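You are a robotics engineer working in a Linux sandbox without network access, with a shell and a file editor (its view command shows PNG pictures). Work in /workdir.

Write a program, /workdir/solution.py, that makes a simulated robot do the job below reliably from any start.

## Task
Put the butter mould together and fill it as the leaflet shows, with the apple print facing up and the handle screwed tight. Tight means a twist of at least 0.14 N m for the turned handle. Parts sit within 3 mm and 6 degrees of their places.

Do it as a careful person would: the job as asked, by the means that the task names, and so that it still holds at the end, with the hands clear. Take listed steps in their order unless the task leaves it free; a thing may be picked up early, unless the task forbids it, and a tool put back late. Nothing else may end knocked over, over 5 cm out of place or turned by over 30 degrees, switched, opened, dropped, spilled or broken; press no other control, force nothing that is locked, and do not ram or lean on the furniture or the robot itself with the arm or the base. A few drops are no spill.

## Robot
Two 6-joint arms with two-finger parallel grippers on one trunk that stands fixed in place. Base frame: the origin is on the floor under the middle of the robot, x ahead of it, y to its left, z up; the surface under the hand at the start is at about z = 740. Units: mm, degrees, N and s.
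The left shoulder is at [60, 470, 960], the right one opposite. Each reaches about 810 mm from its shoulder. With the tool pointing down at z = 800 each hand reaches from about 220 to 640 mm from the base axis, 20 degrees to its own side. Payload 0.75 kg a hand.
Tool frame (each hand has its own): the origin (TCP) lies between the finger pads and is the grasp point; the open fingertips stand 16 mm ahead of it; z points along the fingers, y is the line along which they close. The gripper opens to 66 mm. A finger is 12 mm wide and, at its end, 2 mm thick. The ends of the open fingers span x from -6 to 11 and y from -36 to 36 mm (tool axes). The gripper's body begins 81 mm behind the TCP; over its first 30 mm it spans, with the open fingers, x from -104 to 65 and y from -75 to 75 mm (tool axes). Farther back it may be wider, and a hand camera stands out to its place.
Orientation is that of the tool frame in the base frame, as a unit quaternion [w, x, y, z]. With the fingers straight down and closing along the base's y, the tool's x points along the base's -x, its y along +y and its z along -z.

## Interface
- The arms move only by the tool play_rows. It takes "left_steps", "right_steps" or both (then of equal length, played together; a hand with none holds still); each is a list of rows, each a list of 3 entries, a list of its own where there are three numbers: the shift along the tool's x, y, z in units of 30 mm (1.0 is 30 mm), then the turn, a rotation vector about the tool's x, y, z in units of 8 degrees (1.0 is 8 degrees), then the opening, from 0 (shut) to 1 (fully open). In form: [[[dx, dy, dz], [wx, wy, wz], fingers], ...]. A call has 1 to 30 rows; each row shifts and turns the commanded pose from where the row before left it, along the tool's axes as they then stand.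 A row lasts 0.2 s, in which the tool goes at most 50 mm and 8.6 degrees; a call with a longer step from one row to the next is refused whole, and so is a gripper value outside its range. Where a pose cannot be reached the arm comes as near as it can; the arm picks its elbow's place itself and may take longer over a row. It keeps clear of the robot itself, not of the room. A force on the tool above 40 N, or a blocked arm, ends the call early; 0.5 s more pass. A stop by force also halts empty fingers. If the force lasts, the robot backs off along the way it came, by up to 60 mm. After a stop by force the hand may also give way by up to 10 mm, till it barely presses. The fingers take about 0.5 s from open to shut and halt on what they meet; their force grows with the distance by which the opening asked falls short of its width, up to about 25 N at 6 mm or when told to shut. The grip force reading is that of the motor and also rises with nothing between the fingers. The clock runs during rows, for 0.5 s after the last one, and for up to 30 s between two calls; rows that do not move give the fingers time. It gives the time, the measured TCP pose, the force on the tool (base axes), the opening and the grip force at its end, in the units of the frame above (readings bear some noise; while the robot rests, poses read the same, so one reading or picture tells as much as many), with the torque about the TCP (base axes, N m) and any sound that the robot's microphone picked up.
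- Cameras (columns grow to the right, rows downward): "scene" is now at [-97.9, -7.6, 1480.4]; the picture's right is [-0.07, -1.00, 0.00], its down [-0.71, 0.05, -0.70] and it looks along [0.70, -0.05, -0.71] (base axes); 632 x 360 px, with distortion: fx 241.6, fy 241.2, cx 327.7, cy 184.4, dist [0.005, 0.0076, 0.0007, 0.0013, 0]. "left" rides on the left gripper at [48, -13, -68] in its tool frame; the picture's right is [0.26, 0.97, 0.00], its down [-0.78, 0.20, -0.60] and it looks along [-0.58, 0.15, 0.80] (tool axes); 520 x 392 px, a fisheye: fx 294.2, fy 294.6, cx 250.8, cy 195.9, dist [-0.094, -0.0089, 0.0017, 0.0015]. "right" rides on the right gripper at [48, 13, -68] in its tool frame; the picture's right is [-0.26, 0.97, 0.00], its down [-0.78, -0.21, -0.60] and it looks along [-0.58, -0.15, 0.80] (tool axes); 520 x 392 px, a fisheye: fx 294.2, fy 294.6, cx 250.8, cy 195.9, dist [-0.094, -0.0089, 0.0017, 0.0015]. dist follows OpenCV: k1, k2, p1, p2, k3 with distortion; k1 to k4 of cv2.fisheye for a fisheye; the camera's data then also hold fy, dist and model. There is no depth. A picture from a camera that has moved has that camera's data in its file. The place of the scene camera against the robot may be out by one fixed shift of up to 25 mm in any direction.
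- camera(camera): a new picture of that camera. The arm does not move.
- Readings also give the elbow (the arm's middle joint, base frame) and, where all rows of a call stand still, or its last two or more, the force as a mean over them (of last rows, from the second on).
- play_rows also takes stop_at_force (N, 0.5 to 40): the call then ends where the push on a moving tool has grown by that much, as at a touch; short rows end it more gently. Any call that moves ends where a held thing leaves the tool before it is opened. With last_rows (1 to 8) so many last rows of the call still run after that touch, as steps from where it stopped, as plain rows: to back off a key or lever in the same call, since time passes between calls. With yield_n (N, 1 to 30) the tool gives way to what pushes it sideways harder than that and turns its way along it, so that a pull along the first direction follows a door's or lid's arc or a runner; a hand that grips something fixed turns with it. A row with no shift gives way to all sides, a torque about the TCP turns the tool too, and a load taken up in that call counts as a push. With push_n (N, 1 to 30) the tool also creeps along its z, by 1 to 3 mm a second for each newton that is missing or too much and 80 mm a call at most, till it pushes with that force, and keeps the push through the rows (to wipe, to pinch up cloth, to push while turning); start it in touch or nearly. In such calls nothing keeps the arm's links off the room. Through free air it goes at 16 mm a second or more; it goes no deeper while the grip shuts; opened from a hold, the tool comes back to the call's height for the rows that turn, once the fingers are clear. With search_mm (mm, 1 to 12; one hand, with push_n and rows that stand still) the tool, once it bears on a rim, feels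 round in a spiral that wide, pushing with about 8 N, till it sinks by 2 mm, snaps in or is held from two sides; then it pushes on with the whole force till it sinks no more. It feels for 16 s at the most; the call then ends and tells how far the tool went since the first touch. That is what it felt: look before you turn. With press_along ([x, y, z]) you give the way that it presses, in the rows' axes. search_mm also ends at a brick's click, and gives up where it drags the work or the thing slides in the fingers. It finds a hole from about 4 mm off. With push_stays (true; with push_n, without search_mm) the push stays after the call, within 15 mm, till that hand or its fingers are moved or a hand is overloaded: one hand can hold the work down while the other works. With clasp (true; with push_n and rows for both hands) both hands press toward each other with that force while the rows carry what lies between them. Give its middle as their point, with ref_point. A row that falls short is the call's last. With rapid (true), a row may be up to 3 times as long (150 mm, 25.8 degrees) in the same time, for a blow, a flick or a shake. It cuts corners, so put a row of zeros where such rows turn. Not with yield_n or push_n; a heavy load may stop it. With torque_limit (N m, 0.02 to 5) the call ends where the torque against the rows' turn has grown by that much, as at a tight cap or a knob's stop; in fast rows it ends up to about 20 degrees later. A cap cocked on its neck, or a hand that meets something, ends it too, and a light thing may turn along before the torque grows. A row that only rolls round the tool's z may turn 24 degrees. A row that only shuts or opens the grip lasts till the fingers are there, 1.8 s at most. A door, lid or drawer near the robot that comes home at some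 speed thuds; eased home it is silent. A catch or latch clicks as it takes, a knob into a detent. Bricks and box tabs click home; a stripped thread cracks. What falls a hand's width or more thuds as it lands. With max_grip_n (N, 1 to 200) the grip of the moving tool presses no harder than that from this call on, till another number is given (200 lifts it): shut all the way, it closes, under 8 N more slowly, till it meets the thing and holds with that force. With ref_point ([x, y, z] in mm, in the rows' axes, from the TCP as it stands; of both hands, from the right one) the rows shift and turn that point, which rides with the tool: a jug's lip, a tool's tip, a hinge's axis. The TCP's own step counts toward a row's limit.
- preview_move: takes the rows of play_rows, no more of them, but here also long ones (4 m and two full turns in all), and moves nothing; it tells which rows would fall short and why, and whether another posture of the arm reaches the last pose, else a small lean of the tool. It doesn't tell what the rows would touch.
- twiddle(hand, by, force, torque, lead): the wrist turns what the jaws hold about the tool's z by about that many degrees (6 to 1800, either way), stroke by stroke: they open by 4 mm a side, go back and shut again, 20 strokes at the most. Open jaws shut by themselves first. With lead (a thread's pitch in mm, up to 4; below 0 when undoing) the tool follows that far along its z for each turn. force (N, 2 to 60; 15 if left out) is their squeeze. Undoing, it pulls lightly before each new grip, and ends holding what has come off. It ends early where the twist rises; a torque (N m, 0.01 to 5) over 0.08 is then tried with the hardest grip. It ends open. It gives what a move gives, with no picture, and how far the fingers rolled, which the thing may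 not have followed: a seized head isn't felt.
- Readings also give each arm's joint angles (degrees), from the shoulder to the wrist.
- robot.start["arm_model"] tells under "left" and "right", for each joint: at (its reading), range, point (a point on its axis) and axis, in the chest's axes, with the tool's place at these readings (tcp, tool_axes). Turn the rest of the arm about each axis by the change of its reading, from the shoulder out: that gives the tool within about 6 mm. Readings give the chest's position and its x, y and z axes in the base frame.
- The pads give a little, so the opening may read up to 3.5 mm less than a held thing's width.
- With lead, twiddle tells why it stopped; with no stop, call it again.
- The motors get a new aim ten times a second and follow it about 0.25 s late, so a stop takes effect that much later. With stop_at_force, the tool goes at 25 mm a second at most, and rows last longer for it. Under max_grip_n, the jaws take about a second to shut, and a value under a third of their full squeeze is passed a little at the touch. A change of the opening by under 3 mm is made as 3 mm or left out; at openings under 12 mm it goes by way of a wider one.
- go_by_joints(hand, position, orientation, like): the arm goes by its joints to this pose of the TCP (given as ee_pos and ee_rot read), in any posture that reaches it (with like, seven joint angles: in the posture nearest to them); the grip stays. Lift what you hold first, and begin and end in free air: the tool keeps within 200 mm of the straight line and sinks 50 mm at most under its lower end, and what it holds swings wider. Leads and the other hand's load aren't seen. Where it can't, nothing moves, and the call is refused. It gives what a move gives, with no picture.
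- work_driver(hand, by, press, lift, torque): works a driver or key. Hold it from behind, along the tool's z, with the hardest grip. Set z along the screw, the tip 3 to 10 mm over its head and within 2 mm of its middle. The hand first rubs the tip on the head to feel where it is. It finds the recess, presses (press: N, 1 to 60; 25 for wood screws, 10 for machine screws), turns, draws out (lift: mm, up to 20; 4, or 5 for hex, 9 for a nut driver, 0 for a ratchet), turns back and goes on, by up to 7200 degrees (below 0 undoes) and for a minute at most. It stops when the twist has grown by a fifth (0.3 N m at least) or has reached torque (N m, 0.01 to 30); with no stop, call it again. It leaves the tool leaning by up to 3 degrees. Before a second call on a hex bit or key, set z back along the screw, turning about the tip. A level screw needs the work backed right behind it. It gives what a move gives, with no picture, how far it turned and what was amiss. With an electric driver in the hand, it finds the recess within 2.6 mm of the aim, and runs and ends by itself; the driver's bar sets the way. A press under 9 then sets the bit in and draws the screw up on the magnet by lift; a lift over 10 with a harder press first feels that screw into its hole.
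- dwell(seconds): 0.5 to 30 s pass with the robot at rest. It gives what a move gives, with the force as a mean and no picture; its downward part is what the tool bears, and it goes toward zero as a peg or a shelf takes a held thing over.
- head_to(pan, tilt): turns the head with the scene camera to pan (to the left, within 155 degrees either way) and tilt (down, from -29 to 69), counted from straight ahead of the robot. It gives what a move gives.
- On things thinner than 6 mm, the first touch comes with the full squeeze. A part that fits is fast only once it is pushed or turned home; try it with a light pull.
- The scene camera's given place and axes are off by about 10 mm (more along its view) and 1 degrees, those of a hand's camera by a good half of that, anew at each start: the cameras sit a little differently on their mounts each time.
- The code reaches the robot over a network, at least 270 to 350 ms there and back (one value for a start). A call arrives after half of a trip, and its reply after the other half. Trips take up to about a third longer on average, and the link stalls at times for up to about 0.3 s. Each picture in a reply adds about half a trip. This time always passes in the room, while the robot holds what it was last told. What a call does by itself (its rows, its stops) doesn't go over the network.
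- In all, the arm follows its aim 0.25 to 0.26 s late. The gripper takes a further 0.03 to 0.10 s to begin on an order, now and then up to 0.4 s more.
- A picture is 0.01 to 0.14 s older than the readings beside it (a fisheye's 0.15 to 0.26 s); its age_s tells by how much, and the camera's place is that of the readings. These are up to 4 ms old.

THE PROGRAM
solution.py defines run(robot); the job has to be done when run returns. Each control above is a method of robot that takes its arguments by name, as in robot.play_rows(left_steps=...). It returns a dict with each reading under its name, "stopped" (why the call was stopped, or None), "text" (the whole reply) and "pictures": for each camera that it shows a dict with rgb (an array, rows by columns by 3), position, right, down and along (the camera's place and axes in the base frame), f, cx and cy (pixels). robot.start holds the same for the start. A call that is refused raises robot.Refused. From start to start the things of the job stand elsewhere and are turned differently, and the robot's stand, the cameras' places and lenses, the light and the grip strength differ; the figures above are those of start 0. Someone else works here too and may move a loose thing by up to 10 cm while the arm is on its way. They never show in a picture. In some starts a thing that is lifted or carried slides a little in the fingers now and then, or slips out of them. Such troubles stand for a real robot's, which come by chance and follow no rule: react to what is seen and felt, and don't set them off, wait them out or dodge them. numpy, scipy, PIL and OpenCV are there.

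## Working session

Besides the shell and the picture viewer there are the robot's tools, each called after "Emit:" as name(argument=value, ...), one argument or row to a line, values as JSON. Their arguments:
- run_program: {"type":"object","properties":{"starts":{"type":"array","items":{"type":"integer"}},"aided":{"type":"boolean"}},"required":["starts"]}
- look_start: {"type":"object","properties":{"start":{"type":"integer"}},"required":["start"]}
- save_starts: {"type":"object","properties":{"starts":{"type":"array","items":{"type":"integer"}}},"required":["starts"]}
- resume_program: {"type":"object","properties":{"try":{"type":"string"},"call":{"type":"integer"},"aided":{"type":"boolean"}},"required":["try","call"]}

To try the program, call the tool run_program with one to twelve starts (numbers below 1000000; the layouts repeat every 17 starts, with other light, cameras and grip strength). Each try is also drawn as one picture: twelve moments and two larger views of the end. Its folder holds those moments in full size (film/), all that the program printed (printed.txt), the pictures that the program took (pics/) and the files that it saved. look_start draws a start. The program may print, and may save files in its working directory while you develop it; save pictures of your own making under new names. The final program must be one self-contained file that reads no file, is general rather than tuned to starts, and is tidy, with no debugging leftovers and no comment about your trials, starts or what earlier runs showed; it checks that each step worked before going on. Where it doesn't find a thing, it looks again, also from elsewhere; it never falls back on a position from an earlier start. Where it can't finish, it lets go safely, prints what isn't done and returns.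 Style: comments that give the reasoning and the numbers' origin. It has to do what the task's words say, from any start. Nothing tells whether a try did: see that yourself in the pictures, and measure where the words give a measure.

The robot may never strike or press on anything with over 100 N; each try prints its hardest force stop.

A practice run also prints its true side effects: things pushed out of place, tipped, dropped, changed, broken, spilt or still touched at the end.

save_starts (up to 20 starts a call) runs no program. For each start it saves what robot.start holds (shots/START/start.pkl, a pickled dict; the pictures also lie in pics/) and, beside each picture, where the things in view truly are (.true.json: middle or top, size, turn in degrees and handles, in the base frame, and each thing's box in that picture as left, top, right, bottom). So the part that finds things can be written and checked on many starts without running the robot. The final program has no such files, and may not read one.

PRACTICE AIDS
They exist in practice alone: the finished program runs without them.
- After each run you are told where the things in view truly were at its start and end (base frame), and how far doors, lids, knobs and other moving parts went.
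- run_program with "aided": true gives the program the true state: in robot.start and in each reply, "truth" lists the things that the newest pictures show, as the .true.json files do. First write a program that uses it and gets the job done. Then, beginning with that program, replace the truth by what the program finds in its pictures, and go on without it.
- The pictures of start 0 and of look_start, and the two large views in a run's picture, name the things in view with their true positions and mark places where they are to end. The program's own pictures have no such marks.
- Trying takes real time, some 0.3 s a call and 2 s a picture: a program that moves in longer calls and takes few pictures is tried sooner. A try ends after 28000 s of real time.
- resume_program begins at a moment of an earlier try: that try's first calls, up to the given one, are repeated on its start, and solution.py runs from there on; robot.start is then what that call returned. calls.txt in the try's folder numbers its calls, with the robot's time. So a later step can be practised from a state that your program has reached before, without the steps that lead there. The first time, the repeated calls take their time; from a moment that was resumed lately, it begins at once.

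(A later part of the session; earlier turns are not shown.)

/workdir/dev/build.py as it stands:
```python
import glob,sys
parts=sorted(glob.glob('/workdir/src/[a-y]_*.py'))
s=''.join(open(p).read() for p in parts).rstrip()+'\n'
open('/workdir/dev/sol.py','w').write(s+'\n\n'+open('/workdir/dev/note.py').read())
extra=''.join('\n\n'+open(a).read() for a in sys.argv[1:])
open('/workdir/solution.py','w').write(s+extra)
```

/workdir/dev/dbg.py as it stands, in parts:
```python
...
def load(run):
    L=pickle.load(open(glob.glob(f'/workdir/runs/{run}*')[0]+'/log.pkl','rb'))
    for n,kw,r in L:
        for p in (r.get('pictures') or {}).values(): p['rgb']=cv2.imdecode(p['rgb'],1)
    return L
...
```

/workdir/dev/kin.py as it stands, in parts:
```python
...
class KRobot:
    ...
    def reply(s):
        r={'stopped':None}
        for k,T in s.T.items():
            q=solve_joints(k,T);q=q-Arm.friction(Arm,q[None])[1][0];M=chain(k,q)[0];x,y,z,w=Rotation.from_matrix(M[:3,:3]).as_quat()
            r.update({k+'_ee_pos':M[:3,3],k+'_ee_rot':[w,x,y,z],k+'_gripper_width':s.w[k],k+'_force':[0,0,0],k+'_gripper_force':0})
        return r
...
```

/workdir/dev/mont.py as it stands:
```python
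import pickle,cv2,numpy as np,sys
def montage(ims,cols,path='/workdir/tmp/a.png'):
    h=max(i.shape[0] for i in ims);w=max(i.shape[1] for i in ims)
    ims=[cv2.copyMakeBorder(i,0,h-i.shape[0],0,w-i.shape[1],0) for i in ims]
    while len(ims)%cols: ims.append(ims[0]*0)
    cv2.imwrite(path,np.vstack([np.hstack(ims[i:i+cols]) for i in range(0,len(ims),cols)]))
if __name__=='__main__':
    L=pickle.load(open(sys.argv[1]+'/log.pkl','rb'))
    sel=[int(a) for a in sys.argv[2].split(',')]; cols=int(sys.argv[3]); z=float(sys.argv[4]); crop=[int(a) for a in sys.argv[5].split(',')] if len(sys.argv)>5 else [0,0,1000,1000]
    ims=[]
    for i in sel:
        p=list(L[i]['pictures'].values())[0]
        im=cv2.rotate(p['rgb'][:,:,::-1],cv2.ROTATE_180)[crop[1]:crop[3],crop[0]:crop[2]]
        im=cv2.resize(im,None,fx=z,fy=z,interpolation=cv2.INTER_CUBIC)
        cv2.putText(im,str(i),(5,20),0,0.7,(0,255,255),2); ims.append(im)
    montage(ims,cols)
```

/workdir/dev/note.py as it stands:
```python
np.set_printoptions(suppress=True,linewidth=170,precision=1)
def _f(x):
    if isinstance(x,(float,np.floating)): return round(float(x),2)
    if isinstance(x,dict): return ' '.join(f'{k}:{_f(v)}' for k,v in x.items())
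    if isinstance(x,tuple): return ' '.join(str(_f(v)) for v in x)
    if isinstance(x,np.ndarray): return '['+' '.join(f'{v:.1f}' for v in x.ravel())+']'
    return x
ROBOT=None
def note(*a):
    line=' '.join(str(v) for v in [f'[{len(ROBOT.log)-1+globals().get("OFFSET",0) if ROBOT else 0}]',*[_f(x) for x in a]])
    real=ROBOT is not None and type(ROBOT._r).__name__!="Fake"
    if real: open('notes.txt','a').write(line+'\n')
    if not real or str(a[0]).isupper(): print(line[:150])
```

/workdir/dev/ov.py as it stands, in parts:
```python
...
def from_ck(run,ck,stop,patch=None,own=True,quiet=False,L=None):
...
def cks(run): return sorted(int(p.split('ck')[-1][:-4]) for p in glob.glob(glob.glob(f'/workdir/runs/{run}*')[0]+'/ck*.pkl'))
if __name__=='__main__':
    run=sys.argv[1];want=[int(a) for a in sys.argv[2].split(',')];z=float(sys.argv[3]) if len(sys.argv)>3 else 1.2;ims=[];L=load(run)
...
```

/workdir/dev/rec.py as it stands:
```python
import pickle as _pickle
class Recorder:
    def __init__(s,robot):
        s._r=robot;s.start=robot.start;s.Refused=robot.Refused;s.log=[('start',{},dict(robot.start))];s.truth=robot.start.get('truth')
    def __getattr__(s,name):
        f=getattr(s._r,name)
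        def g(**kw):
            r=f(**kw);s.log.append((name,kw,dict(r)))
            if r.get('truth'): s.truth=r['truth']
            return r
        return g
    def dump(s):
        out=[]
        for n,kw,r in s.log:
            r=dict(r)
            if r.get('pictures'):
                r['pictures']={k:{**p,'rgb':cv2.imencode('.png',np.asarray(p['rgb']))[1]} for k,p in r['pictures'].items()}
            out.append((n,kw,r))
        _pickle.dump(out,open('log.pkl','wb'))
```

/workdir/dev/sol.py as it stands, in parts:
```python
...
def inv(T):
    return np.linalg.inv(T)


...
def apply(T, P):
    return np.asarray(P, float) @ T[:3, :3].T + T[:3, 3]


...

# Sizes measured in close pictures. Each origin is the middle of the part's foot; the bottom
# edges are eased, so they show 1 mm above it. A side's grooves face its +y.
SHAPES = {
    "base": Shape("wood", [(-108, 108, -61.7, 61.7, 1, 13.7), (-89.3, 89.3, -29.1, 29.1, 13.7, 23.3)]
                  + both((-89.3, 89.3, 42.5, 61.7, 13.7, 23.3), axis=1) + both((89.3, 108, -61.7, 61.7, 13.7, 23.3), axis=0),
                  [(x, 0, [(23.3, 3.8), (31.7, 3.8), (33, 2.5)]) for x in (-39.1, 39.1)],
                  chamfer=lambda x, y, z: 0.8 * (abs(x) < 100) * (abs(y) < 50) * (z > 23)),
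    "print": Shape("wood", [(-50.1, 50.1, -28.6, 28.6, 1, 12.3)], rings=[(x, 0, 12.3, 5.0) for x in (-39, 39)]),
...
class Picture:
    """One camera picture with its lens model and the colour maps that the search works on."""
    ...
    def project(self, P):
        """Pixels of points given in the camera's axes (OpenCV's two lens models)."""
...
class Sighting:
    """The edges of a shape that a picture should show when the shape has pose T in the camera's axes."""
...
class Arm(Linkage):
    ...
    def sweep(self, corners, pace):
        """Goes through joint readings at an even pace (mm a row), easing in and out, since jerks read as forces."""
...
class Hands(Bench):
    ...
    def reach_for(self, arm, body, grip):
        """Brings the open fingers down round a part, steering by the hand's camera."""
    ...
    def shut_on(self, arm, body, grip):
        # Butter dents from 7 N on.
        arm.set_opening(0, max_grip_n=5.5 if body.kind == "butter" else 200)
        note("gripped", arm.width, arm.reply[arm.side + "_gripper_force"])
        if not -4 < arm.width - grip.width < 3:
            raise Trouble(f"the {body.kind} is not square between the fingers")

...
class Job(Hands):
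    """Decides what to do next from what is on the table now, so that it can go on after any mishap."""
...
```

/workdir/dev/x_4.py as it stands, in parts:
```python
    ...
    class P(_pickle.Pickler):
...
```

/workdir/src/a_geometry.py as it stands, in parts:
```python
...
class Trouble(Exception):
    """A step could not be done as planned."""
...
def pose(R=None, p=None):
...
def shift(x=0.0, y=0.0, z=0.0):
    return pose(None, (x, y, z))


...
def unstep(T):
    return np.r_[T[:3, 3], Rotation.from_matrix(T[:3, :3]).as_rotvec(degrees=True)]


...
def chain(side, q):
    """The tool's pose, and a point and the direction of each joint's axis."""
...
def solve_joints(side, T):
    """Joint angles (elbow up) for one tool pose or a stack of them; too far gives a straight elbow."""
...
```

View /workdir/tmp/b.png

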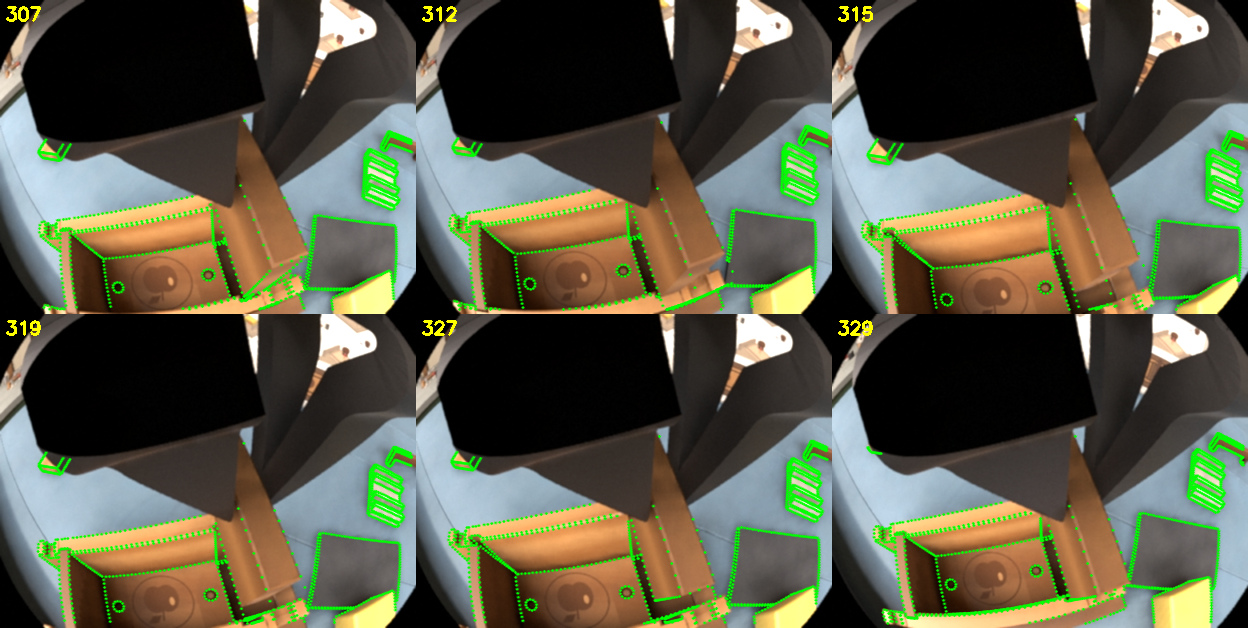

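View /workdir/tmp/a.png

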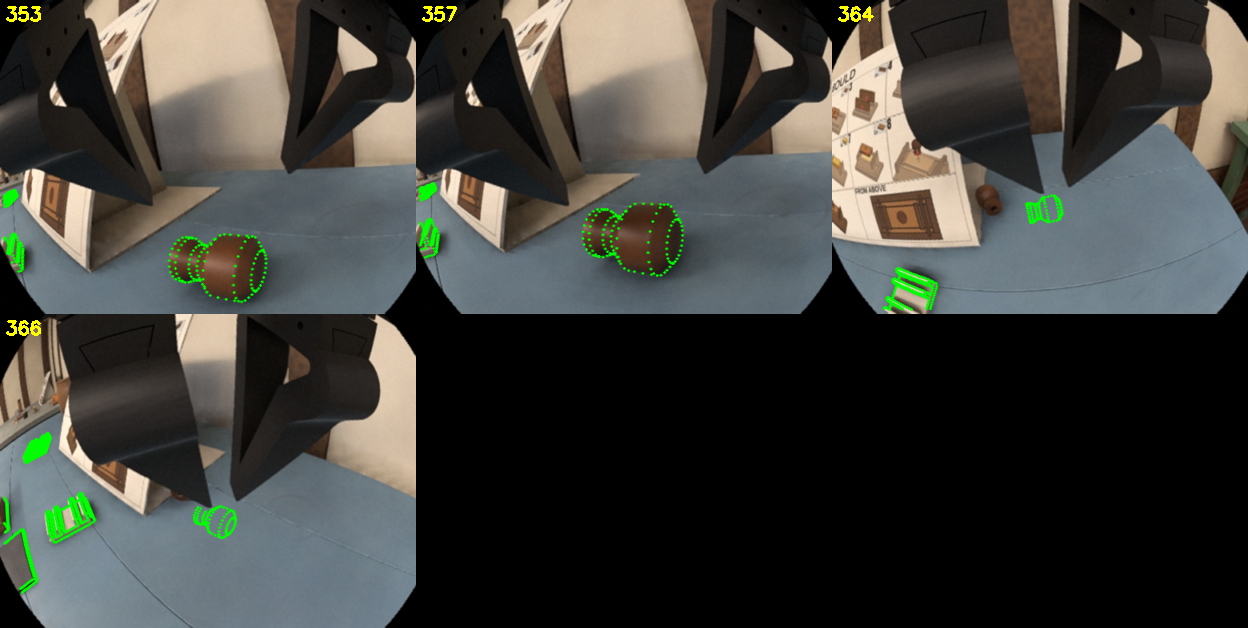

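```bash
cd /workdir && sed -n 60,130p src/a_geometry.py; cat > dev/x_6.py <<'E'
RESUME='/workdir/runs/031_start19/ck80.pkl'
def keep(arm,q0,d2,d3):
    q=q0+[0,d2,d3,0,0,0];T,P,_=chain(arm.side,q0)
    return solve_joints(arm.side,shift(*(chain(arm.side,q)[1][3]-P[3]))@T)
def pick(self,arm,body,grip):
    self.reach_for(arm,body,grip);self.shut_on(arm,body,grip);q0=arm.q.copy();note('Q0',q0,unstep(grip.after),arm.bias)
    c0=arm.call
    def call(*a,**k):
        why=c0(*a,**k)
        if why: raise Trouble(why[:20])
    arm.call=call
    def test(name,corners,pace=10):
        try:
            for c in corners:
                arm.sweep([keep(arm,q0,*c)],pace);note('OK',name,c,arm.q-q0,np.array(arm.reply['right_force']),arm.pose()[2,3])
        except Trouble as e: note('STOP',name,c,str(e),arm.q-q0)
        for c in ((arm.q[1]-q0[1]+0.5,0),(0,0)):
            with contextlib.suppress(Trouble): arm.sweep([keep(arm,q0,*c)],6)
    test('both up',[(-6,-3),(-12,-4),(-10,14),(-19,12),(-17,26)])
    test('j2',[(-7,0),(-14,0),(-14,18)])
    test('j2 slow',[(-7,0)],3)
    test('straight',[(-6,-3),(-18,20)])
    test('straight slow',[(-6,-3),(-18,20)],4)
    test('plain',[(-7,3)])
    raise SystemExit
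Job.pick=_Job.pick=pick
E
python dev/build.py dev/rec.py dev/note.py dev/x_4.py dev/x_6.py
```

```text
    return A


def unit(v):
    return v / (np.linalg.norm(v, axis=-1, keepdims=True) + 1e-12)


def heading(v):
    return float(np.degrees(np.arctan2(v[1], v[0])))


def wrap(angle):
    return (angle + 180.0) % 360.0 - 180.0


def flat(x, y, yaw, height=0.0):
    """The pose of a thing that stands level, so high above the table."""
    return shift(x, y, TABLE + height) @ turn(z=yaw)


def ramp(value, low, high):
    return np.clip((value - low) / (high - low), 0.0, 1.0)


DOWN = turn(y=180)  # the tool pointing down, its camera on the side of -x

# ---------------------------------------------------------------- kinematics
# Link lengths and joint ranges are those of robot.start["arm_model"]. The left arm mirrors
# the right one in the signs of its readings only, so both use the same formulae here.

SHOULDER = {"left": np.array([60.0, 470.0, 960.0]), "right": np.array([60.0, -470.0, 960.0])}
UPPER_ARM, FOREARM, WRIST_TO_TCP, ELBOW_KINK = 305.85, 300.0, 199.73, 11.227
# Inside the ranges, and clear of the straight elbow and the straight wrist.
JOINT_LOW = np.array([-150.0, -90.0, 20.0, -120.0, 12.0, -172.0])
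JOINT_HIGH = np.array([150.0, 69.5, 160.0, 120.0, 124.0, 172.0])
JOINT_MARGIN = np.array([30.0, 15.0, 35.0, 30.0, 25.0, 25.0])  # nearer to a limit than this, work gets awkward


def chain(side, q):
    """The tool's pose, and a point and the direction of each joint's axis."""
    waist = shift(*SHOULDER[side]) @ turn(z=q[0])
    elbow = waist @ turn(y=q[1] + ELBOW_KINK) @ shift(z=UPPER_ARM)
    wrist = elbow @ turn(y=q[2] - ELBOW_KINK) @ shift(z=FOREARM) @ turn(z=q[3])
    tool = wrist @ turn(y=q[4]) @ turn(z=q[5]) @ shift(z=WRIST_TO_TCP)
    points = np.array([T[:3, 3] for T in (waist, waist, elbow, wrist, wrist, wrist)])
    axes = np.array([waist[:3, 2], waist[:3, 1], waist[:3, 1], wrist[:3, 2], wrist[:3, 1], tool[:3, 2]])
    return tool, points, axes


def solve_joints(side, T):
    """Joint angles (elbow up) for one tool pose or a stack of them; too far gives a straight elbow."""
    R = T[..., :3, :3]
    w = T[..., :3, 3] - WRIST_TO_TCP * R[..., 2] - SHOULDER[side]
    waist = np.arctan2(w[..., 1], w[..., 0])
    bend = np.arccos(np.clip(((w * w).sum(-1) - UPPER_ARM ** 2 - FOREARM ** 2) / (2 * UPPER_ARM * FOREARM), -1, 1))
    lean = (np.arctan2(np.hypot(w[..., 0], w[..., 1]), w[..., 2])
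            - np.arctan2(FOREARM * np.sin(bend), UPPER_ARM + FOREARM * np.cos(bend)))
    x, y, z = np.moveaxis(R, (-2, -1), (0, 1))  # the tool's axes are turned back into the forearm's
    x, y = np.cos(waist) * x + np.sin(waist) * y, np.cos(waist) * y - np.sin(waist) * x
    x, z = np.cos(lean + bend) * x - np.sin(lean + bend) * z, np.cos(lean + bend) * z + np.sin(lean + bend) * x
    q = np.stack([waist, lean, bend, np.arctan2(y[2], x[2]), np.arccos(np.clip(z[2], -1, 1)), np.arctan2(z[1], -z[0])], -1)
    return np.degrees(q) + [0, -ELBOW_KINK, ELBOW_KINK, 0, 0, 0]


def joint_room(q):
    """How far the tightest joint is from its limit, in margins; below zero the pose is out of reach."""
    return (np.minimum(q - JOINT_LOW, JOINT_HIGH - q) / JOINT_MARGIN).min(-1)
```

Emit:
resume_program(
  try="031_start19",
  call=80,
)

```text
start 19: the program ran to its end; ended at 295 s after 30 calls; force stops 6, the hardest at 40 N; side effects: butter base is still touched; picture: runs/032_start19/film.png
truly, at the start (base frame, mm): mould base middle [552.0, 33.0, 756.0], turned -169.0 degrees; apple print board middle [331.0, 20.0, 746.0], turned 58.0 degrees; grooved side middle [542.0, 339.0, 786.0], turned -66.0 degrees; end board middle [548.0, -178.0, 781.0], turned 3.0 degrees; mould clamp middle [662.0, -231.0, 759.0], turned 15.0 degrees; grooved side middle [592.0, 363.0, 786.0], turned 114.0 degrees; end board middle [600.0, -176.0, 781.0], turned 3.0 degrees; mould clamp middle [639.0, -389.0, 759.0], turned 39.0 degrees; butter block middle [362.0, -192.0, 766.0], turned 37.0 degrees; pressing board middle [402.0, 300.0, 755.0], turned 23.0 degrees; turned handle middle [537.0, -388.0, 757.0], turned -117.0 degrees; butter slate middle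 [446.0, -161.0, 743.0], turned -75.0 degrees; short rack middle [574.0, -177.0, 750.0], turned -87.0 degrees; long rack middle [567.0, 351.0, 750.0], turned -66.0 degrees
truly, at the end (base frame, mm): mould base middle [552.0, 33.0, 756.0], turned -169.0 degrees; apple print board middle [408.0, 156.0, 746.0], turned 151.0 degrees; grooved side middle [542.0, 339.0, 786.0], turned -66.0 degrees; end board middle [548.0, -178.0, 781.0], turned 3.0 degrees; mould clamp middle [662.0, -231.0, 759.0], turned 15.0 degrees; grooved side middle [592.0, 363.0, 786.0], turned 114.0 degrees; end board middle [600.0, -176.0, 781.0], turned 3.0 degrees; mould clamp middle [639.0, -389.0, 759.0], turned 39.0 degrees; butter block middle [362.0, -192.0, 766.0], turned 37.0 degrees; pressing board middle [402.0, 300.0, 755.0], turned 23.0 degrees; turned handle middle [537.0, -388.0, 757.0], turned -117.0 degrees; butter slate middle [446.0, -161.0, 743.0], turned -75.0 degrees; short rack middle [574.0, -177.0, 750.0], turned -87.0 degrees; leaflet middle [803.0, 93.0, 873.0], turned -95.0 degrees; long rack middle [567.0, 351.0, 750.0], turned -66.0 degrees
[92] Q0 [54.4 67.1 41.7 -38.0 45.9 65.3] [-24.5 0.0 33.7 0.0 140.0 0.0] [-0.0 0.1 0.8 -0.7 -0.4 0.7]
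[93] STOP both up -6 -3 stopped in row 9 (ri [-0.0 -0.8 -1.8 4.3 5.9 -5.8]
[96] STOP j2 -7 0 stopped in row 7 (ri [0.2 -1.1 1.6 0.0 2.0 -0.3]
[99] STOP j2 slow -7 0 stopped in row 12 (r [0.4 -1.0 1.8 -0.8 0.7 0.4]
[102] STOP straight -6 -3 stopped in row 6 (ri [0.3 -0.9 1.2 0.4 1.3 -0.2]
[105] STOP straight slow -6 -3 stopped in row 14 (r [0.2 -0.8 0.0 1.1 3.1 -2.7]
[108] STOP plain -7 3 stopped in row 5 (ri [0.1 -2.1 3.8 -0.4 0.0 0.9]
[110] END
```

```bash
cd /workdir && cat > dev/hc.py <<'E'
"collects the hold pictures of runs"
from ov import *
out=[]
for run in sys.argv[1:]:
    L=load(run);C=cks(run)
    def patch(G):
        h0=G['Job'].check_hold
        def ch(s,arm):
            was=arm.held.local.copy();b=arm.held
            try: return h0(s,arm)
            finally:
                p=G['PICS'][max(G['PICS'])];K=inv(arm.camera.pose())
                out.append(dict(run=run,i=p.index,kind=b.kind,data={**L[p.index][2]['pictures'][arm.side],'rgb':cv2.imencode('.png',L[p.index][2]['pictures'][arm.side]['rgb'])[1]},blocked=np.packbits(p.blocked),tool=K@arm.pose(),was=was,now=b.local.copy(),grip=arm.grip.after,others=[(o.kind,K@o.pose()) for o in s.world.bodies if o is not b]))
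        G['Job'].check_hold=ch
    for a,b in zip(C,C[1:]+[len(L)]):
        try: from_ck(run,a,b,patch,True,True,L)
        except Exception as e: print(run,a,type(e),e)
    print(run,len(out))
pickle.dump(out,open('/workdir/tmp/holds.pkl','wb'))
E
time python dev/hc.py 030_start17 030_start22 031_start18 031_start19 031_start21 031_start23 2>&1 | grep -v -E '^(skipped|extra|Stopped|The mould)' | tail -20
```

```text
030_start17 58
030_start22 132
031_start18 155
031_start19 222
031_start21 448 <class 'IndexError'> list index out of range
031_start21 273
031_start23 301
real	4m35.487s
user	6m53.290s
sys	0m2.697s
```

```bash
cd /workdir && cat > dev/hx.py <<'E'
from dbg import *
H=pickle.load(open('/workdir/tmp/holds.pkl','rb'))
def pic(h):
    p=Picture({**h['data'],'rgb':cv2.imdecode(h['data']['rgb'],1)});p.blocked=np.unpackbits(h['blocked'])[:p.blocked.size].reshape(p.blocked.shape)>0;return p
def get(run,i): return next(h for h in H if h['run'].endswith(str(run)) and h['i']==i)
def sight(p,h,T):
    s=SHAPES[h['kind']];return Sighting(p,s,T,[(s,T)])
def draw(p,h,T,box=None,z=3,text=''):
    uv=p.project(apply(T,sight(p,h,T).points))
    im=cv2.resize(np.clip((p.rgb[:,:,::-1]/255)**0.7*290,0,255).astype(np.uint8),None,fx=z,fy=z,interpolation=cv2.INTER_CUBIC)
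    for u in uv: cv2.circle(im,tuple(np.round((u+.5)*z*16-8).astype(int)),20,(0,255,0),-1,cv2.LINE_AA,4)
    im=cv2.rotate(im,cv2.ROTATE_180)
    if box: im=im[box[1]*z:box[3]*z,box[0]*z:box[2]*z].copy()
    cv2.putText(im,str(text),(5,20),0,.6,(0,255,255),2);return im
if __name__=='__main__':
    ims=[]
    for run,i,box in((23,131,(260,0,360,130)),(23,135,(260,0,360,130)),(23,139,(260,0,360,130)),(19,312,(280,230,380,360)),(19,315,(280,230,380,360)),(19,324,(280,230,380,360))):
        h=get(run,i);p=pic(h);ims.append(draw(p,h,h['tool']@h['now'],box,4,i))
    montage(ims,3)
    last={}
    for h in H:
        d=unstep(h['now']@inv(h['was']))
        d=unstep(inv(h['now']@h['grip']))-unstep(inv(h['was']@h['grip']))
        if np.abs(d).max()>2.5: print(h['run'][-2:],h['i'],h['kind'],d[[0,2,4]].round(1),end=' | ')
E
python dev/hx.py
```

```text
17 227 end [-0.3  6.7  0.2] | 17 455 handle [-0.1  2.6  0.7] | 22 328 side [-0.  -6.5  0.1] | 22 340 side [-1.4  2.9  3. ] | 22 404 end [-2.8 -2.4  2.7] | 22 497 clamp [ 3.5 -3.1 -0.3] | 18 161 side [ 0.3  2.6 -0.1] | 19 118 base [-2.7  1.1  9.7] | 19 241 side [-0.1 -6.8 -0.2] | 19 271 end [  8.2 -13.7  -3.8] | 19 312 end [-8.   0.7  0.1] | 19 319 end [ 1.2 -4.2  1.8] | 19 327 end [4.  0.6 5.7] | 19 355 clamp [ 0.9  0.7 -2.7] | 19 359 clamp [ 1.3 -2.8  2.1] | 19 430 butter [-1.4 -2.7  2.2] | 21 95 print [-0.2 -6.1  0.4] | 21 121 side [ 1.9 -8.6 -0.2] | 21 235 end [-1.8 -2.9  1.3] | 21 254 clamp [-3.  -3.1  1.6] | 21 280 clamp [ 0.6 -5.1 -0.6] | 23 135 side [ 9.1 -3.  -0.8] | 23 159 side [ 5.7  5.4 -4.6] | 23 176 side [ 4.4  3.5 -3.6] | 23 190 side [-1.6  2.6 -3.6] | 23 205 side [-2.7  3.9 -6.4] | 
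```

View /workdir/tmp/a.png

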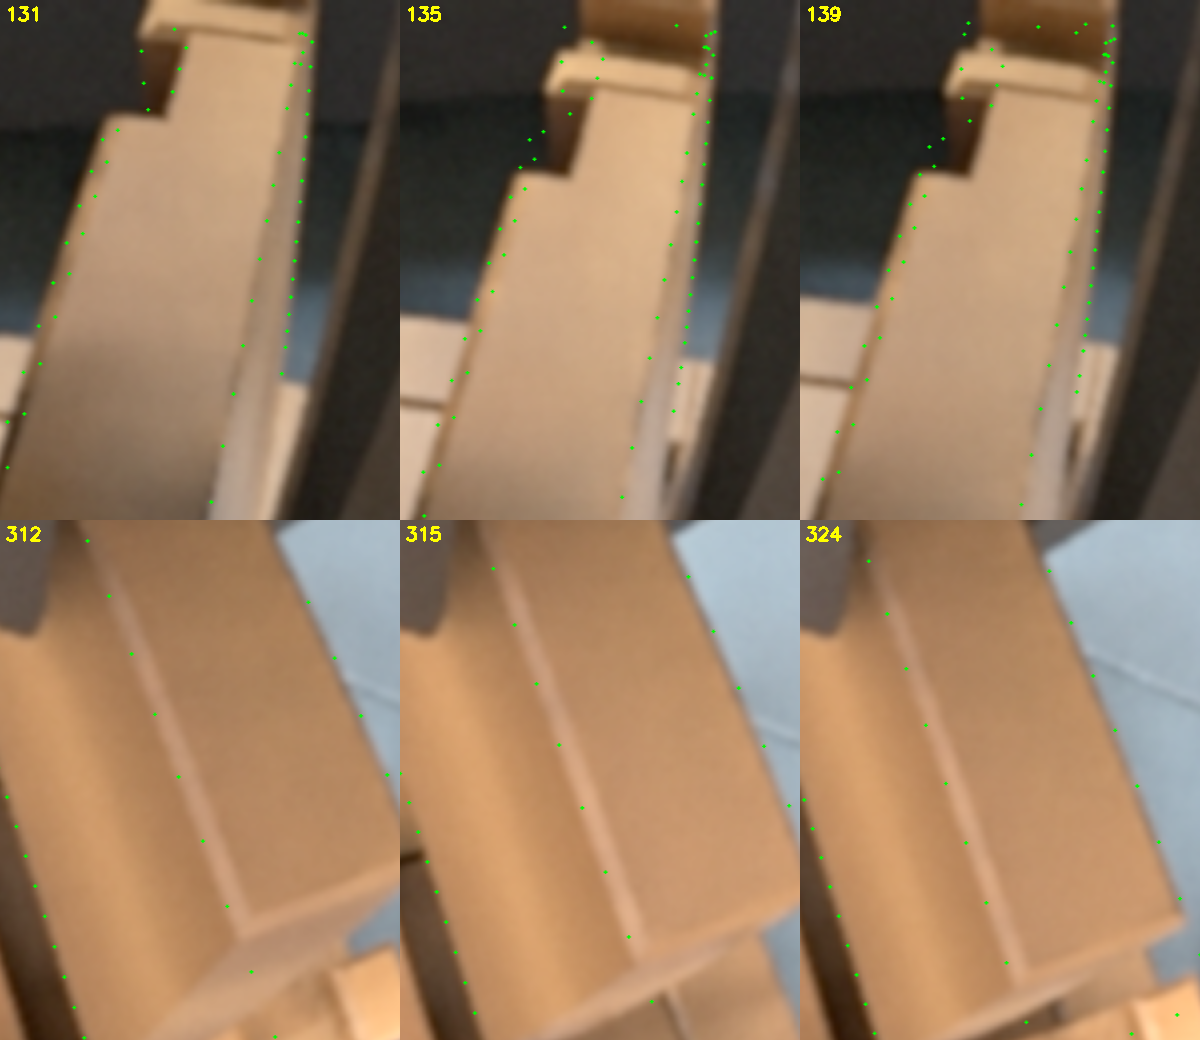

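```bash
cd /workdir && wc -l src/*.py dev/*.py && cat dev/b.sh dev/build.py && cat src/a_geometry.py src/b_shapes.py
```

```text
   128 src/a_geometry.py
   174 src/b_shapes.py
   149 src/c_vision.py
   276 src/d_world.py
   164 src/e_find.py
   167 src/f_arm.py
   219 src/g_plan.py
   470 src/h_job.py
   220 src/i_steps.py
    58 dev/ba.py
    74 dev/ba2.py
     6 dev/build.py
    44 dev/cal1.py
    43 dev/cal2.py
    10 dev/cl.py
    22 dev/crops.py
    43 dev/dbg.py
     5 dev/ed.py
    25 dev/f1.py
    69 dev/fing.py
    23 dev/fr1.py
    19 dev/hc.py
    24 dev/hx.py
    12 dev/jl.py
    29 dev/k1.py
    19 dev/k2.py
    52 dev/kin.py
    21 dev/kin0.py
    27 dev/lay.py
    33 dev/models0.py
    16 dev/mont.py
    13 dev/note.py
    32 dev/ov.py
    19 dev/p1.py
    14 dev/p2.py
    19 dev/rec.py
    23 dev/rect.py
    56 dev/replay.py
    23 dev/rp.py
     4 dev/show.py
  1982 dev/sol.py
    26 dev/sv.py
    19 dev/t1.py
    18 dev/t2.py
    44 dev/t3.py
    18 dev/t4.py
    16 dev/t5.py
    19 dev/t6.py
    27 dev/t7.py
     6 dev/t8.py
   138 dev/vis0.py
    43 dev/x_1.py
    13 dev/x_2.py
    30 dev/x_3.py
    32 dev/x_4.py
    17 dev/x_5.py
    26 dev/x_6.py
    26 dev/x_band.py
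    18 dev/x_survey.py
    10 dev/x_truth.py
    86 dev/xlib.py
  5458 total
cd /workdir && python dev/build.py dev/rec.py dev/note.py dev/x_4.py && python -m py_compile solution.py
import glob,sys
parts=sorted(glob.glob('/workdir/src/[a-y]_*.py'))
s=''.join(open(p).read() for p in parts).rstrip()+'\n'
open('/workdir/dev/sol.py','w').write(s+'\n\n'+open('/workdir/dev/note.py').read())
extra=''.join('\n\n'+open(a).read() for a in sys.argv[1:])
open('/workdir/solution.py','w').write(s+extra)
import collections
import contextlib
import functools
import itertools
import re

import cv2
import numpy as np
from scipy.spatial.transform import Rotation

TABLE = 740.0  # height of the work top; all lengths are in mm, all angles in degrees


class Trouble(Exception):
    """A step could not be done as planned."""


# ------------------------------------------------------------------ geometry

def pose(R=None, p=None):
    T = np.eye(4)
    if R is not None:
        T[:3, :3] = R
    if p is not None:
        T[:3, 3] = p
    return T


def inv(T):
    return np.linalg.inv(T)


def turn(x=0.0, y=0.0, z=0.0):
    """The pose turned by the rotation vector (x, y, z)."""
    return pose(cv2.Rodrigues(np.radians([x, y, z], dtype=float))[0])


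def shift(x=0.0, y=0.0, z=0.0):
    return pose(None, (x, y, z))


def step(v):
    """The pose given by three shifts and a rotation vector."""
    return shift(*v[:3]) @ turn(*v[3:])


def unstep(T):
    return np.r_[T[:3, 3], Rotation.from_matrix(T[:3, :3]).as_rotvec(degrees=True)]


def apply(T, P):
    return np.asarray(P, float) @ T[:3, :3].T + T[:3, 3]


def adjoint(T):
    """Takes a small step in the axes of T to the same step in the axes that T is given in."""
    R, A = T[:3, :3], np.zeros((6, 6))
    A[:3, :3] = A[3:, 3:] = R
    A[:3, 3:] = np.radians(np.cross(T[:3, 3], R.T).T)
    return A


def unit(v):
    return v / (np.linalg.norm(v, axis=-1, keepdims=True) + 1e-12)


def heading(v):
    return float(np.degrees(np.arctan2(v[1], v[0])))


def wrap(angle):
    return (angle + 180.0) % 360.0 - 180.0


def flat(x, y, yaw, height=0.0):
    """The pose of a thing that stands level, so high above the table."""
    return shift(x, y, TABLE + height) @ turn(z=yaw)


def ramp(value, low, high):
    return np.clip((value - low) / (high - low), 0.0, 1.0)


DOWN = turn(y=180)  # the tool pointing down, its camera on the side of -x

# ---------------------------------------------------------------- kinematics
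# Link lengths and joint ranges are those of robot.start["arm_model"]. The left arm mirrors
# the right one in the signs of its readings only, so both use the same formulae here.

SHOULDER = {"left": np.array([60.0, 470.0, 960.0]), "right": np.array([60.0, -470.0, 960.0])}
UPPER_ARM, FOREARM, WRIST_TO_TCP, ELBOW_KINK = 305.85, 300.0, 199.73, 11.227
# Inside the ranges, and clear of the straight elbow and the straight wrist.
JOINT_LOW = np.array([-150.0, -90.0, 20.0, -120.0, 12.0, -172.0])
JOINT_HIGH = np.array([150.0, 69.5, 160.0, 120.0, 124.0, 172.0])
JOINT_MARGIN = np.array([30.0, 15.0, 35.0, 30.0, 25.0, 25.0])  # nearer to a limit than this, work gets awkward


def chain(side, q):
    """The tool's pose, and a point and the direction of each joint's axis."""
    waist = shift(*SHOULDER[side]) @ turn(z=q[0])
    elbow = waist @ turn(y=q[1] + ELBOW_KINK) @ shift(z=UPPER_ARM)
    wrist = elbow @ turn(y=q[2] - ELBOW_KINK) @ shift(z=FOREARM) @ turn(z=q[3])
    tool = wrist @ turn(y=q[4]) @ turn(z=q[5]) @ shift(z=WRIST_TO_TCP)
    points = np.array([T[:3, 3] for T in (waist, waist, elbow, wrist, wrist, wrist)])
    axes = np.array([waist[:3, 2], waist[:3, 1], waist[:3, 1], wrist[:3, 2], wrist[:3, 1], tool[:3, 2]])
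    return tool, points, axes


def solve_joints(side, T):
    """Joint angles (elbow up) for one tool pose or a stack of them; too far gives a straight elbow."""
    R = T[..., :3, :3]
    w = T[..., :3, 3] - WRIST_TO_TCP * R[..., 2] - SHOULDER[side]
    waist = np.arctan2(w[..., 1], w[..., 0])
    bend = np.arccos(np.clip(((w * w).sum(-1) - UPPER_ARM ** 2 - FOREARM ** 2) / (2 * UPPER_ARM * FOREARM), -1, 1))
    lean = (np.arctan2(np.hypot(w[..., 0], w[..., 1]), w[..., 2])
            - np.arctan2(FOREARM * np.sin(bend), UPPER_ARM + FOREARM * np.cos(bend)))
    x, y, z = np.moveaxis(R, (-2, -1), (0, 1))  # the tool's axes are turned back into the forearm's
    x, y = np.cos(waist) * x + np.sin(waist) * y, np.cos(waist) * y - np.sin(waist) * x
    x, z = np.cos(lean + bend) * x - np.sin(lean + bend) * z, np.cos(lean + bend) * z + np.sin(lean + bend) * x
    q = np.stack([waist, lean, bend, np.arctan2(y[2], x[2]), np.arccos(np.clip(z[2], -1, 1)), np.arctan2(z[1], -z[0])], -1)
    return np.degrees(q) + [0, -ELBOW_KINK, ELBOW_KINK, 0, 0, 0]


def joint_room(q):
    """How far the tightest joint is from its limit, in margins; below zero the pose is out of reach."""
    return (np.minimum(q - JOINT_LOW, JOINT_HIGH - q) / JOINT_MARGIN).min(-1)


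# -------------------------------------------------------------------- shapes

class Shape:
    """A solid made of boxes (x0, x1, y0, y1, z0, z1) and turned pieces (x, y, [(z, radius), ...]).

    It keeps points along its edges, each with the edge's direction and the normals of the two
    faces that meet there. Rings (x, y, z, radius) are circles that show on a top face.
    chamfer(x, y, z) gives the size of the chamfer on the outer edge at that place. inner is how much
    an edge within the outline counts against the outline itself: little where the edges are rounded.
    """

    def __init__(self, colour, boxes=(), turned=(), rings=(), chamfer=lambda x, y, z: 0.0, inner=0.5):
        self.colour, self.inner = colour, inner
        self.boxes = np.array([[b[0::2], b[1::2]] for b in boxes], float).reshape(-1, 2, 3)
        self.turned = [(np.array([x, y], float), np.array(profile, float)) for x, y, profile in turned]
        blocks = [[[*(c - p[:, 1].max()), p[0, 0]], [*(c + p[:, 1].max()), p[-1, 0]]] for c, p in self.turned]
        self.blocks = np.concatenate([self.boxes, np.reshape(blocks, (-1, 2, 3))])
        self.low, self.high = self.blocks[:, 0].min(0), self.blocks[:, 1].max(0)
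        self.middle, self.radius = (self.low + self.high) / 2, np.linalg.norm(self.high - self.low) / 2
        edges = [e for box in self.boxes for e in self._box_edges(box, chamfer)]
        for centre, profile in self.turned:
            line = np.vstack([[profile[0, 0], 0], profile, [profile[-1, 0], 0]])
            normals = unit(np.diff(line, axis=0)[:, ::-1] * [-1, 1])
            edges += [self._ring(*centre, z, r, a, b) for (z, r), a, b in zip(profile, normals, normals[1:])]
        edges += [self._ring(*ring, (1, 0), (1, 0)) for ring in rings]
        self.edge = np.concatenate([np.full(len(e[0]), i) for i, e in enumerate(edges)])
        self.points, self.along, self.face_a, self.face_b, self.convex = map(np.concatenate, zip(*edges))
        self.skin = self._skin()

    def _box_edges(self, box, chamfer):
        signs = np.array([(1, 1), (1, -1), (-1, 1), (-1, -1)])
        for axis, i, j in itertools.product(range(3), (0, 1), (0, 1)):
            d, u, v = np.roll(np.eye(3), -axis, axis=0)
            length = (box[1] - box[0]) @ d - 2
            n = int(length / 3.7) + 1
            P = np.outer(box[0] @ d + 1 + length * (np.arange(n) + 0.5) / n, d) + box[i] * u + box[j] * v
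            # Of the four quarters round a real edge, one (convex) or three (concave) are solid.
            solid = np.stack([self._in_boxes(P + 0.2 * (s * u + t * v)) for s, t in signs], 1)
            P, solid = P[solid.sum(1) % 2 == 1], solid[solid.sum(1) % 2 == 1]
            convex = solid.sum(1) == 1
            out = np.where(convex[:, None], -signs[solid.argmax(1)], signs[solid.argmin(1)])
            a, b, d, size = out[:, :1] * u, out[:, 1:] * v, np.tile(d, (len(P), 1)), (chamfer(*P.T) * convex)[:, None]
            cut, slant = size[:, 0] > 0, unit(a + b)
            yield P - size * b, d, a, np.where(cut[:, None], slant, b), convex
            yield [column[cut] for column in (P - size * a, d, slant, b, convex)]

    @staticmethod
    def _ring(x, y, z, radius, normal_a, normal_b):
        n = 24 if radius > 8 else 12
        angle = np.arange(n) * 2 * np.pi / n
        out, up = np.c_[np.cos(angle), np.sin(angle), np.zeros(n)], np.array([0.0, 0.0, 1.0])
        a, b = (rise * up + outward * out for rise, outward in (normal_a, normal_b))
        return [x, y, z] + radius * out, np.cross(up, out), a, b, np.ones(n, bool)

    def _in_boxes(self, P):
        return ((P[:, None] > self.boxes[:, 0]) & (P[:, None] < self.boxes[:, 1])).all(2).any(1)

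    def _skin(self):
        """Points spread through the solid, a little under its surface, for colour and clearance tests."""
        grids = [np.stack(np.meshgrid(*(np.linspace(a + 2, b - 2, int((b - a) / 12) + 2) for a, b in box.T)), -1)
                 for box in self.boxes]
        for centre, profile in self.turned:
            for z in np.linspace(profile[0, 0] + 2, profile[-1, 0] - 2, 5):
                grids.append(self._ring(*centre, z, np.interp(z, *profile.T) - 2, (0, 1), (0, 1))[0])
        return np.vstack([g.reshape(-1, 3) for g in grids])

    def outline(self, eye):
        """Edge points that face the eye: place, direction, outward direction (on the silhouette), edge number."""
        view = eye - self.points
        sees_a, sees_b = (self.face_a * view).sum(1) > 0, (self.face_b * view).sum(1) > 0
        out = unit(np.cross(self.along, view))
        out *= (np.sign((out * (self.face_a + self.face_b)).sum(1)) * (sees_a != sees_b))[:, None]
        keep = np.where(self.convex, sees_a | sees_b, sees_a & sees_b) & ((sees_a != sees_b) | (self.inner > 0))
        parts = [(self.points[keep], self.along[keep], out[keep], self.edge[keep])]
        for centre, profile in self.turned:
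            for (z0, r0), (z1, r1) in zip(profile, profile[1:]):
                slope, t = (r1 - r0) / (z1 - z0), np.array([[0.2], [0.5], [0.8]])
                grazing = (r0 + slope * (eye[2] - z0)) / np.linalg.norm(eye[:2] - centre)
                for sign in (1, -1) if abs(grazing) < 1 else ():
                    angle = np.radians(heading(eye[:2] - centre)) + sign * np.arccos(grazing)
                    u = np.array([np.cos(angle), np.sin(angle)])
                    parts.append((np.c_[centre + (r0 + (r1 - r0) * t) * u, z0 + (z1 - z0) * t],
                                  np.tile(unit(np.r_[slope * u, 1]), (3, 1)), np.tile(unit(np.r_[u, -slope]), (3, 1)),
                                  np.full(3, self.edge[-1] + len(parts))))
        return [np.concatenate(column) for column in zip(*parts)]

    def hides(self, eye, P):
        """Which of the points lie behind the solid, seen from the eye."""
        far = np.linalg.norm(P - eye, axis=1)
        ray = (P - eye) / far[:, None] + 1e-9
        thin = 0.2  # lets the solid's own silhouette through
        a, b = ((corner - eye) / ray[:, None] for corner in (self.blocks[:, 0] + thin, self.blocks[:, 1] - thin))
        enter, leave = np.minimum(a, b).max(2), np.minimum(np.maximum(a, b).min(2), far[:, None] - 2.5)
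        hit = (enter < leave) & (leave > 0)
        for k, (centre, profile) in enumerate(self.turned, len(self.boxes)):
            i = np.nonzero(hit[:, k])[0]
            Q = eye + ray[i] * np.linspace(enter[i, k], leave[i, k], 16)[..., None]
            inside = np.linalg.norm(Q[..., :2] - centre, axis=-1) < np.interp(Q[..., 2], *profile.T) - 0.3
            hit[i, k] = inside.any(0)
        return hit.any(1)

    def distance(self, P):
        """Distance of each point from the solid, below zero inside it."""
        d = np.maximum(self.blocks[:, 0] - P[..., None, :], P[..., None, :] - self.blocks[:, 1])
        return (np.linalg.norm(np.maximum(d, 0), axis=-1) + np.minimum(d.max(-1), 0)).min(-1)


def both(*boxes, axis):
    """The boxes and their mirror images along x (axis 0) or y (axis 1)."""
    i = 2 * axis
    return [c for b in boxes for c in (b, (*b[:i], -b[i + 1], -b[i], *b[i + 2:]))]


def rack(length, width, slot, gap):
    """A plate with two slots, each between two rails."""
    rails = [(-length, length, y - 3, y + 3, 8, 18.7) for y in (slot - gap - 3, slot + gap + 3)]
    return Shape("grey", [(-length, length, -width, width, 0, 8)] + both(*rails, axis=1))


# Sizes measured in close pictures. Each origin is the middle of the part's foot; the bottom
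# edges are eased, so they show 1 mm above it. A side's grooves face its +y.
SHAPES = {
    "base": Shape("wood", [(-108, 108, -61.7, 61.7, 1, 13.7), (-89.3, 89.3, -29.1, 29.1, 13.7, 23.3)]
                  + both((-89.3, 89.3, 42.5, 61.7, 13.7, 23.3), axis=1) + both((89.3, 108, -61.7, 61.7, 13.7, 23.3), axis=0),
                  [(x, 0, [(23.3, 3.8), (31.7, 3.8), (33, 2.5)]) for x in (-39.1, 39.1)],
                  chamfer=lambda x, y, z: 0.8 * (abs(x) < 100) * (abs(y) < 50) * (z > 23)),
    "print": Shape("wood", [(-50.1, 50.1, -28.6, 28.6, 1, 12.3)], rings=[(x, 0, 12.3, 5.0) for x in (-39, 39)]),
    "side": Shape("wood", [(-51.25, 51.25, -6, 6, 1, 76)]
                  + both((51.25, 62.5, -6, 2.05, 1, 76), (62.5, 68.7, -6, 6, 1, 76), (68.7, 80, -6, 6, 1, 69.1),
                         (80, 88.2, -6, 6, 1, 76), axis=0),
                  chamfer=lambda x, y, z: 1.1 * (z > 75.5) * np.where(abs(x) < 50, y > 5.6, (abs(y) < 5.6) * (abs(abs(x) - 74) < 8))),
    "end": Shape("wood", [(-5, 5, -33, 33, 1, 65.5)]),
    "clamp": Shape("wood", [(-5, 5, -42.6, 42.6, 18.2, 36.4)] + both((-5, 5, 42.6, 52.2, 1, 36.4), axis=1),
                   chamfer=lambda x, y, z: 1.5 * (z > 36) * (abs(x) > 4.4)),
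    "butter": Shape("butter", [(-48.8, 48.8, -26.9, 26.9, 0, 44)], chamfer=lambda x, y, z: 1.6, inner=0),
    "press": Shape("wood", [(-50.3, 50.3, -28.3, 28.3, 1, 15.5)], [(0, 0, [(15.5, 3.8), (29.2, 3.8), (30, 3)])]),
    "handle": Shape("wood", turned=[(0, 0, [(0, 12.8), (4, 12.8), (10, 9.9), (14.7, 9.9), (22.4, 16.7), (36.9, 16.7), (42, 10.1)])],
                    inner=0.1),
    "slate": Shape("grey", [(-65, 65, -42, 42, 0, 7)]),
    "long rack": rack(70, 44, 28.2, 7.3),
    "short rack": rack(30, 41, 26.3, 6.3),
}


class Fingers:
    """The two fingers at one opening, as the hand's own camera sees them (measured in its pictures)."""

    colour, inner = "dark", 0.0
    middle, radius = np.zeros(3), 40.0
    # Corners of one finger: x, distance outward from the pad's face, z.
    TIP = [(-1.3, -0.1, 16.0), (8.3, 0.0, 16.2), (8.3, 1.9, 16.4), (-1.3, 1.9, 16.0)]
    WAIST = [(-17.5, 4.2, -30.0), (15.0, 4.2, -30.0), (17.8, 21.5, -30.0), (-17.5, 21.5, -30.0)]
    ROOT = [(-32.0, 8.0, -72.0), (24.0, 8.0, -72.0), (26.0, 40.0, -72.0), (-32.0, 40.0, -72.0)]

    def __init__(self, width):
        self.width = width
        self.corners = [(np.array([self.TIP, self.WAIST, self.ROOT]) + [0, width / 2, 0]) * [1, s, 1] for s in (1, -1)]
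        self.skin = np.vstack([np.linspace(tip.mean(0), waist.mean(0), 12)[1:] for tip, waist, _ in self.corners])

    def outline(self, eye):
        parts = []
        for tip, waist, _ in self.corners:
            for a, b, n in ((tip[0], waist[0], 16), (tip[0], tip[1], 3), (tip[2], (tip[2] + 2 * waist[2]) / 3, 16)):
                P = np.linspace(a, b, n + 3)[2:-1]
                out = unit(np.cross(b - a, eye - P))
                out *= np.sign((out * (P - (tip.mean(0) + waist.mean(0)) / 2)).sum(1))[:, None]
                parts.append((P, np.tile(unit(b - a), (n, 1)), out, np.full(n, len(parts))))
        return [np.concatenate(column) for column in zip(*parts)]

    def hulls(self):
        """Points along the edges of each finger's two convex pieces."""
        return [np.linspace(c[i], c[i + 1], 6).reshape(-1, 3) for c in self.corners for i in (0, 1)]
```

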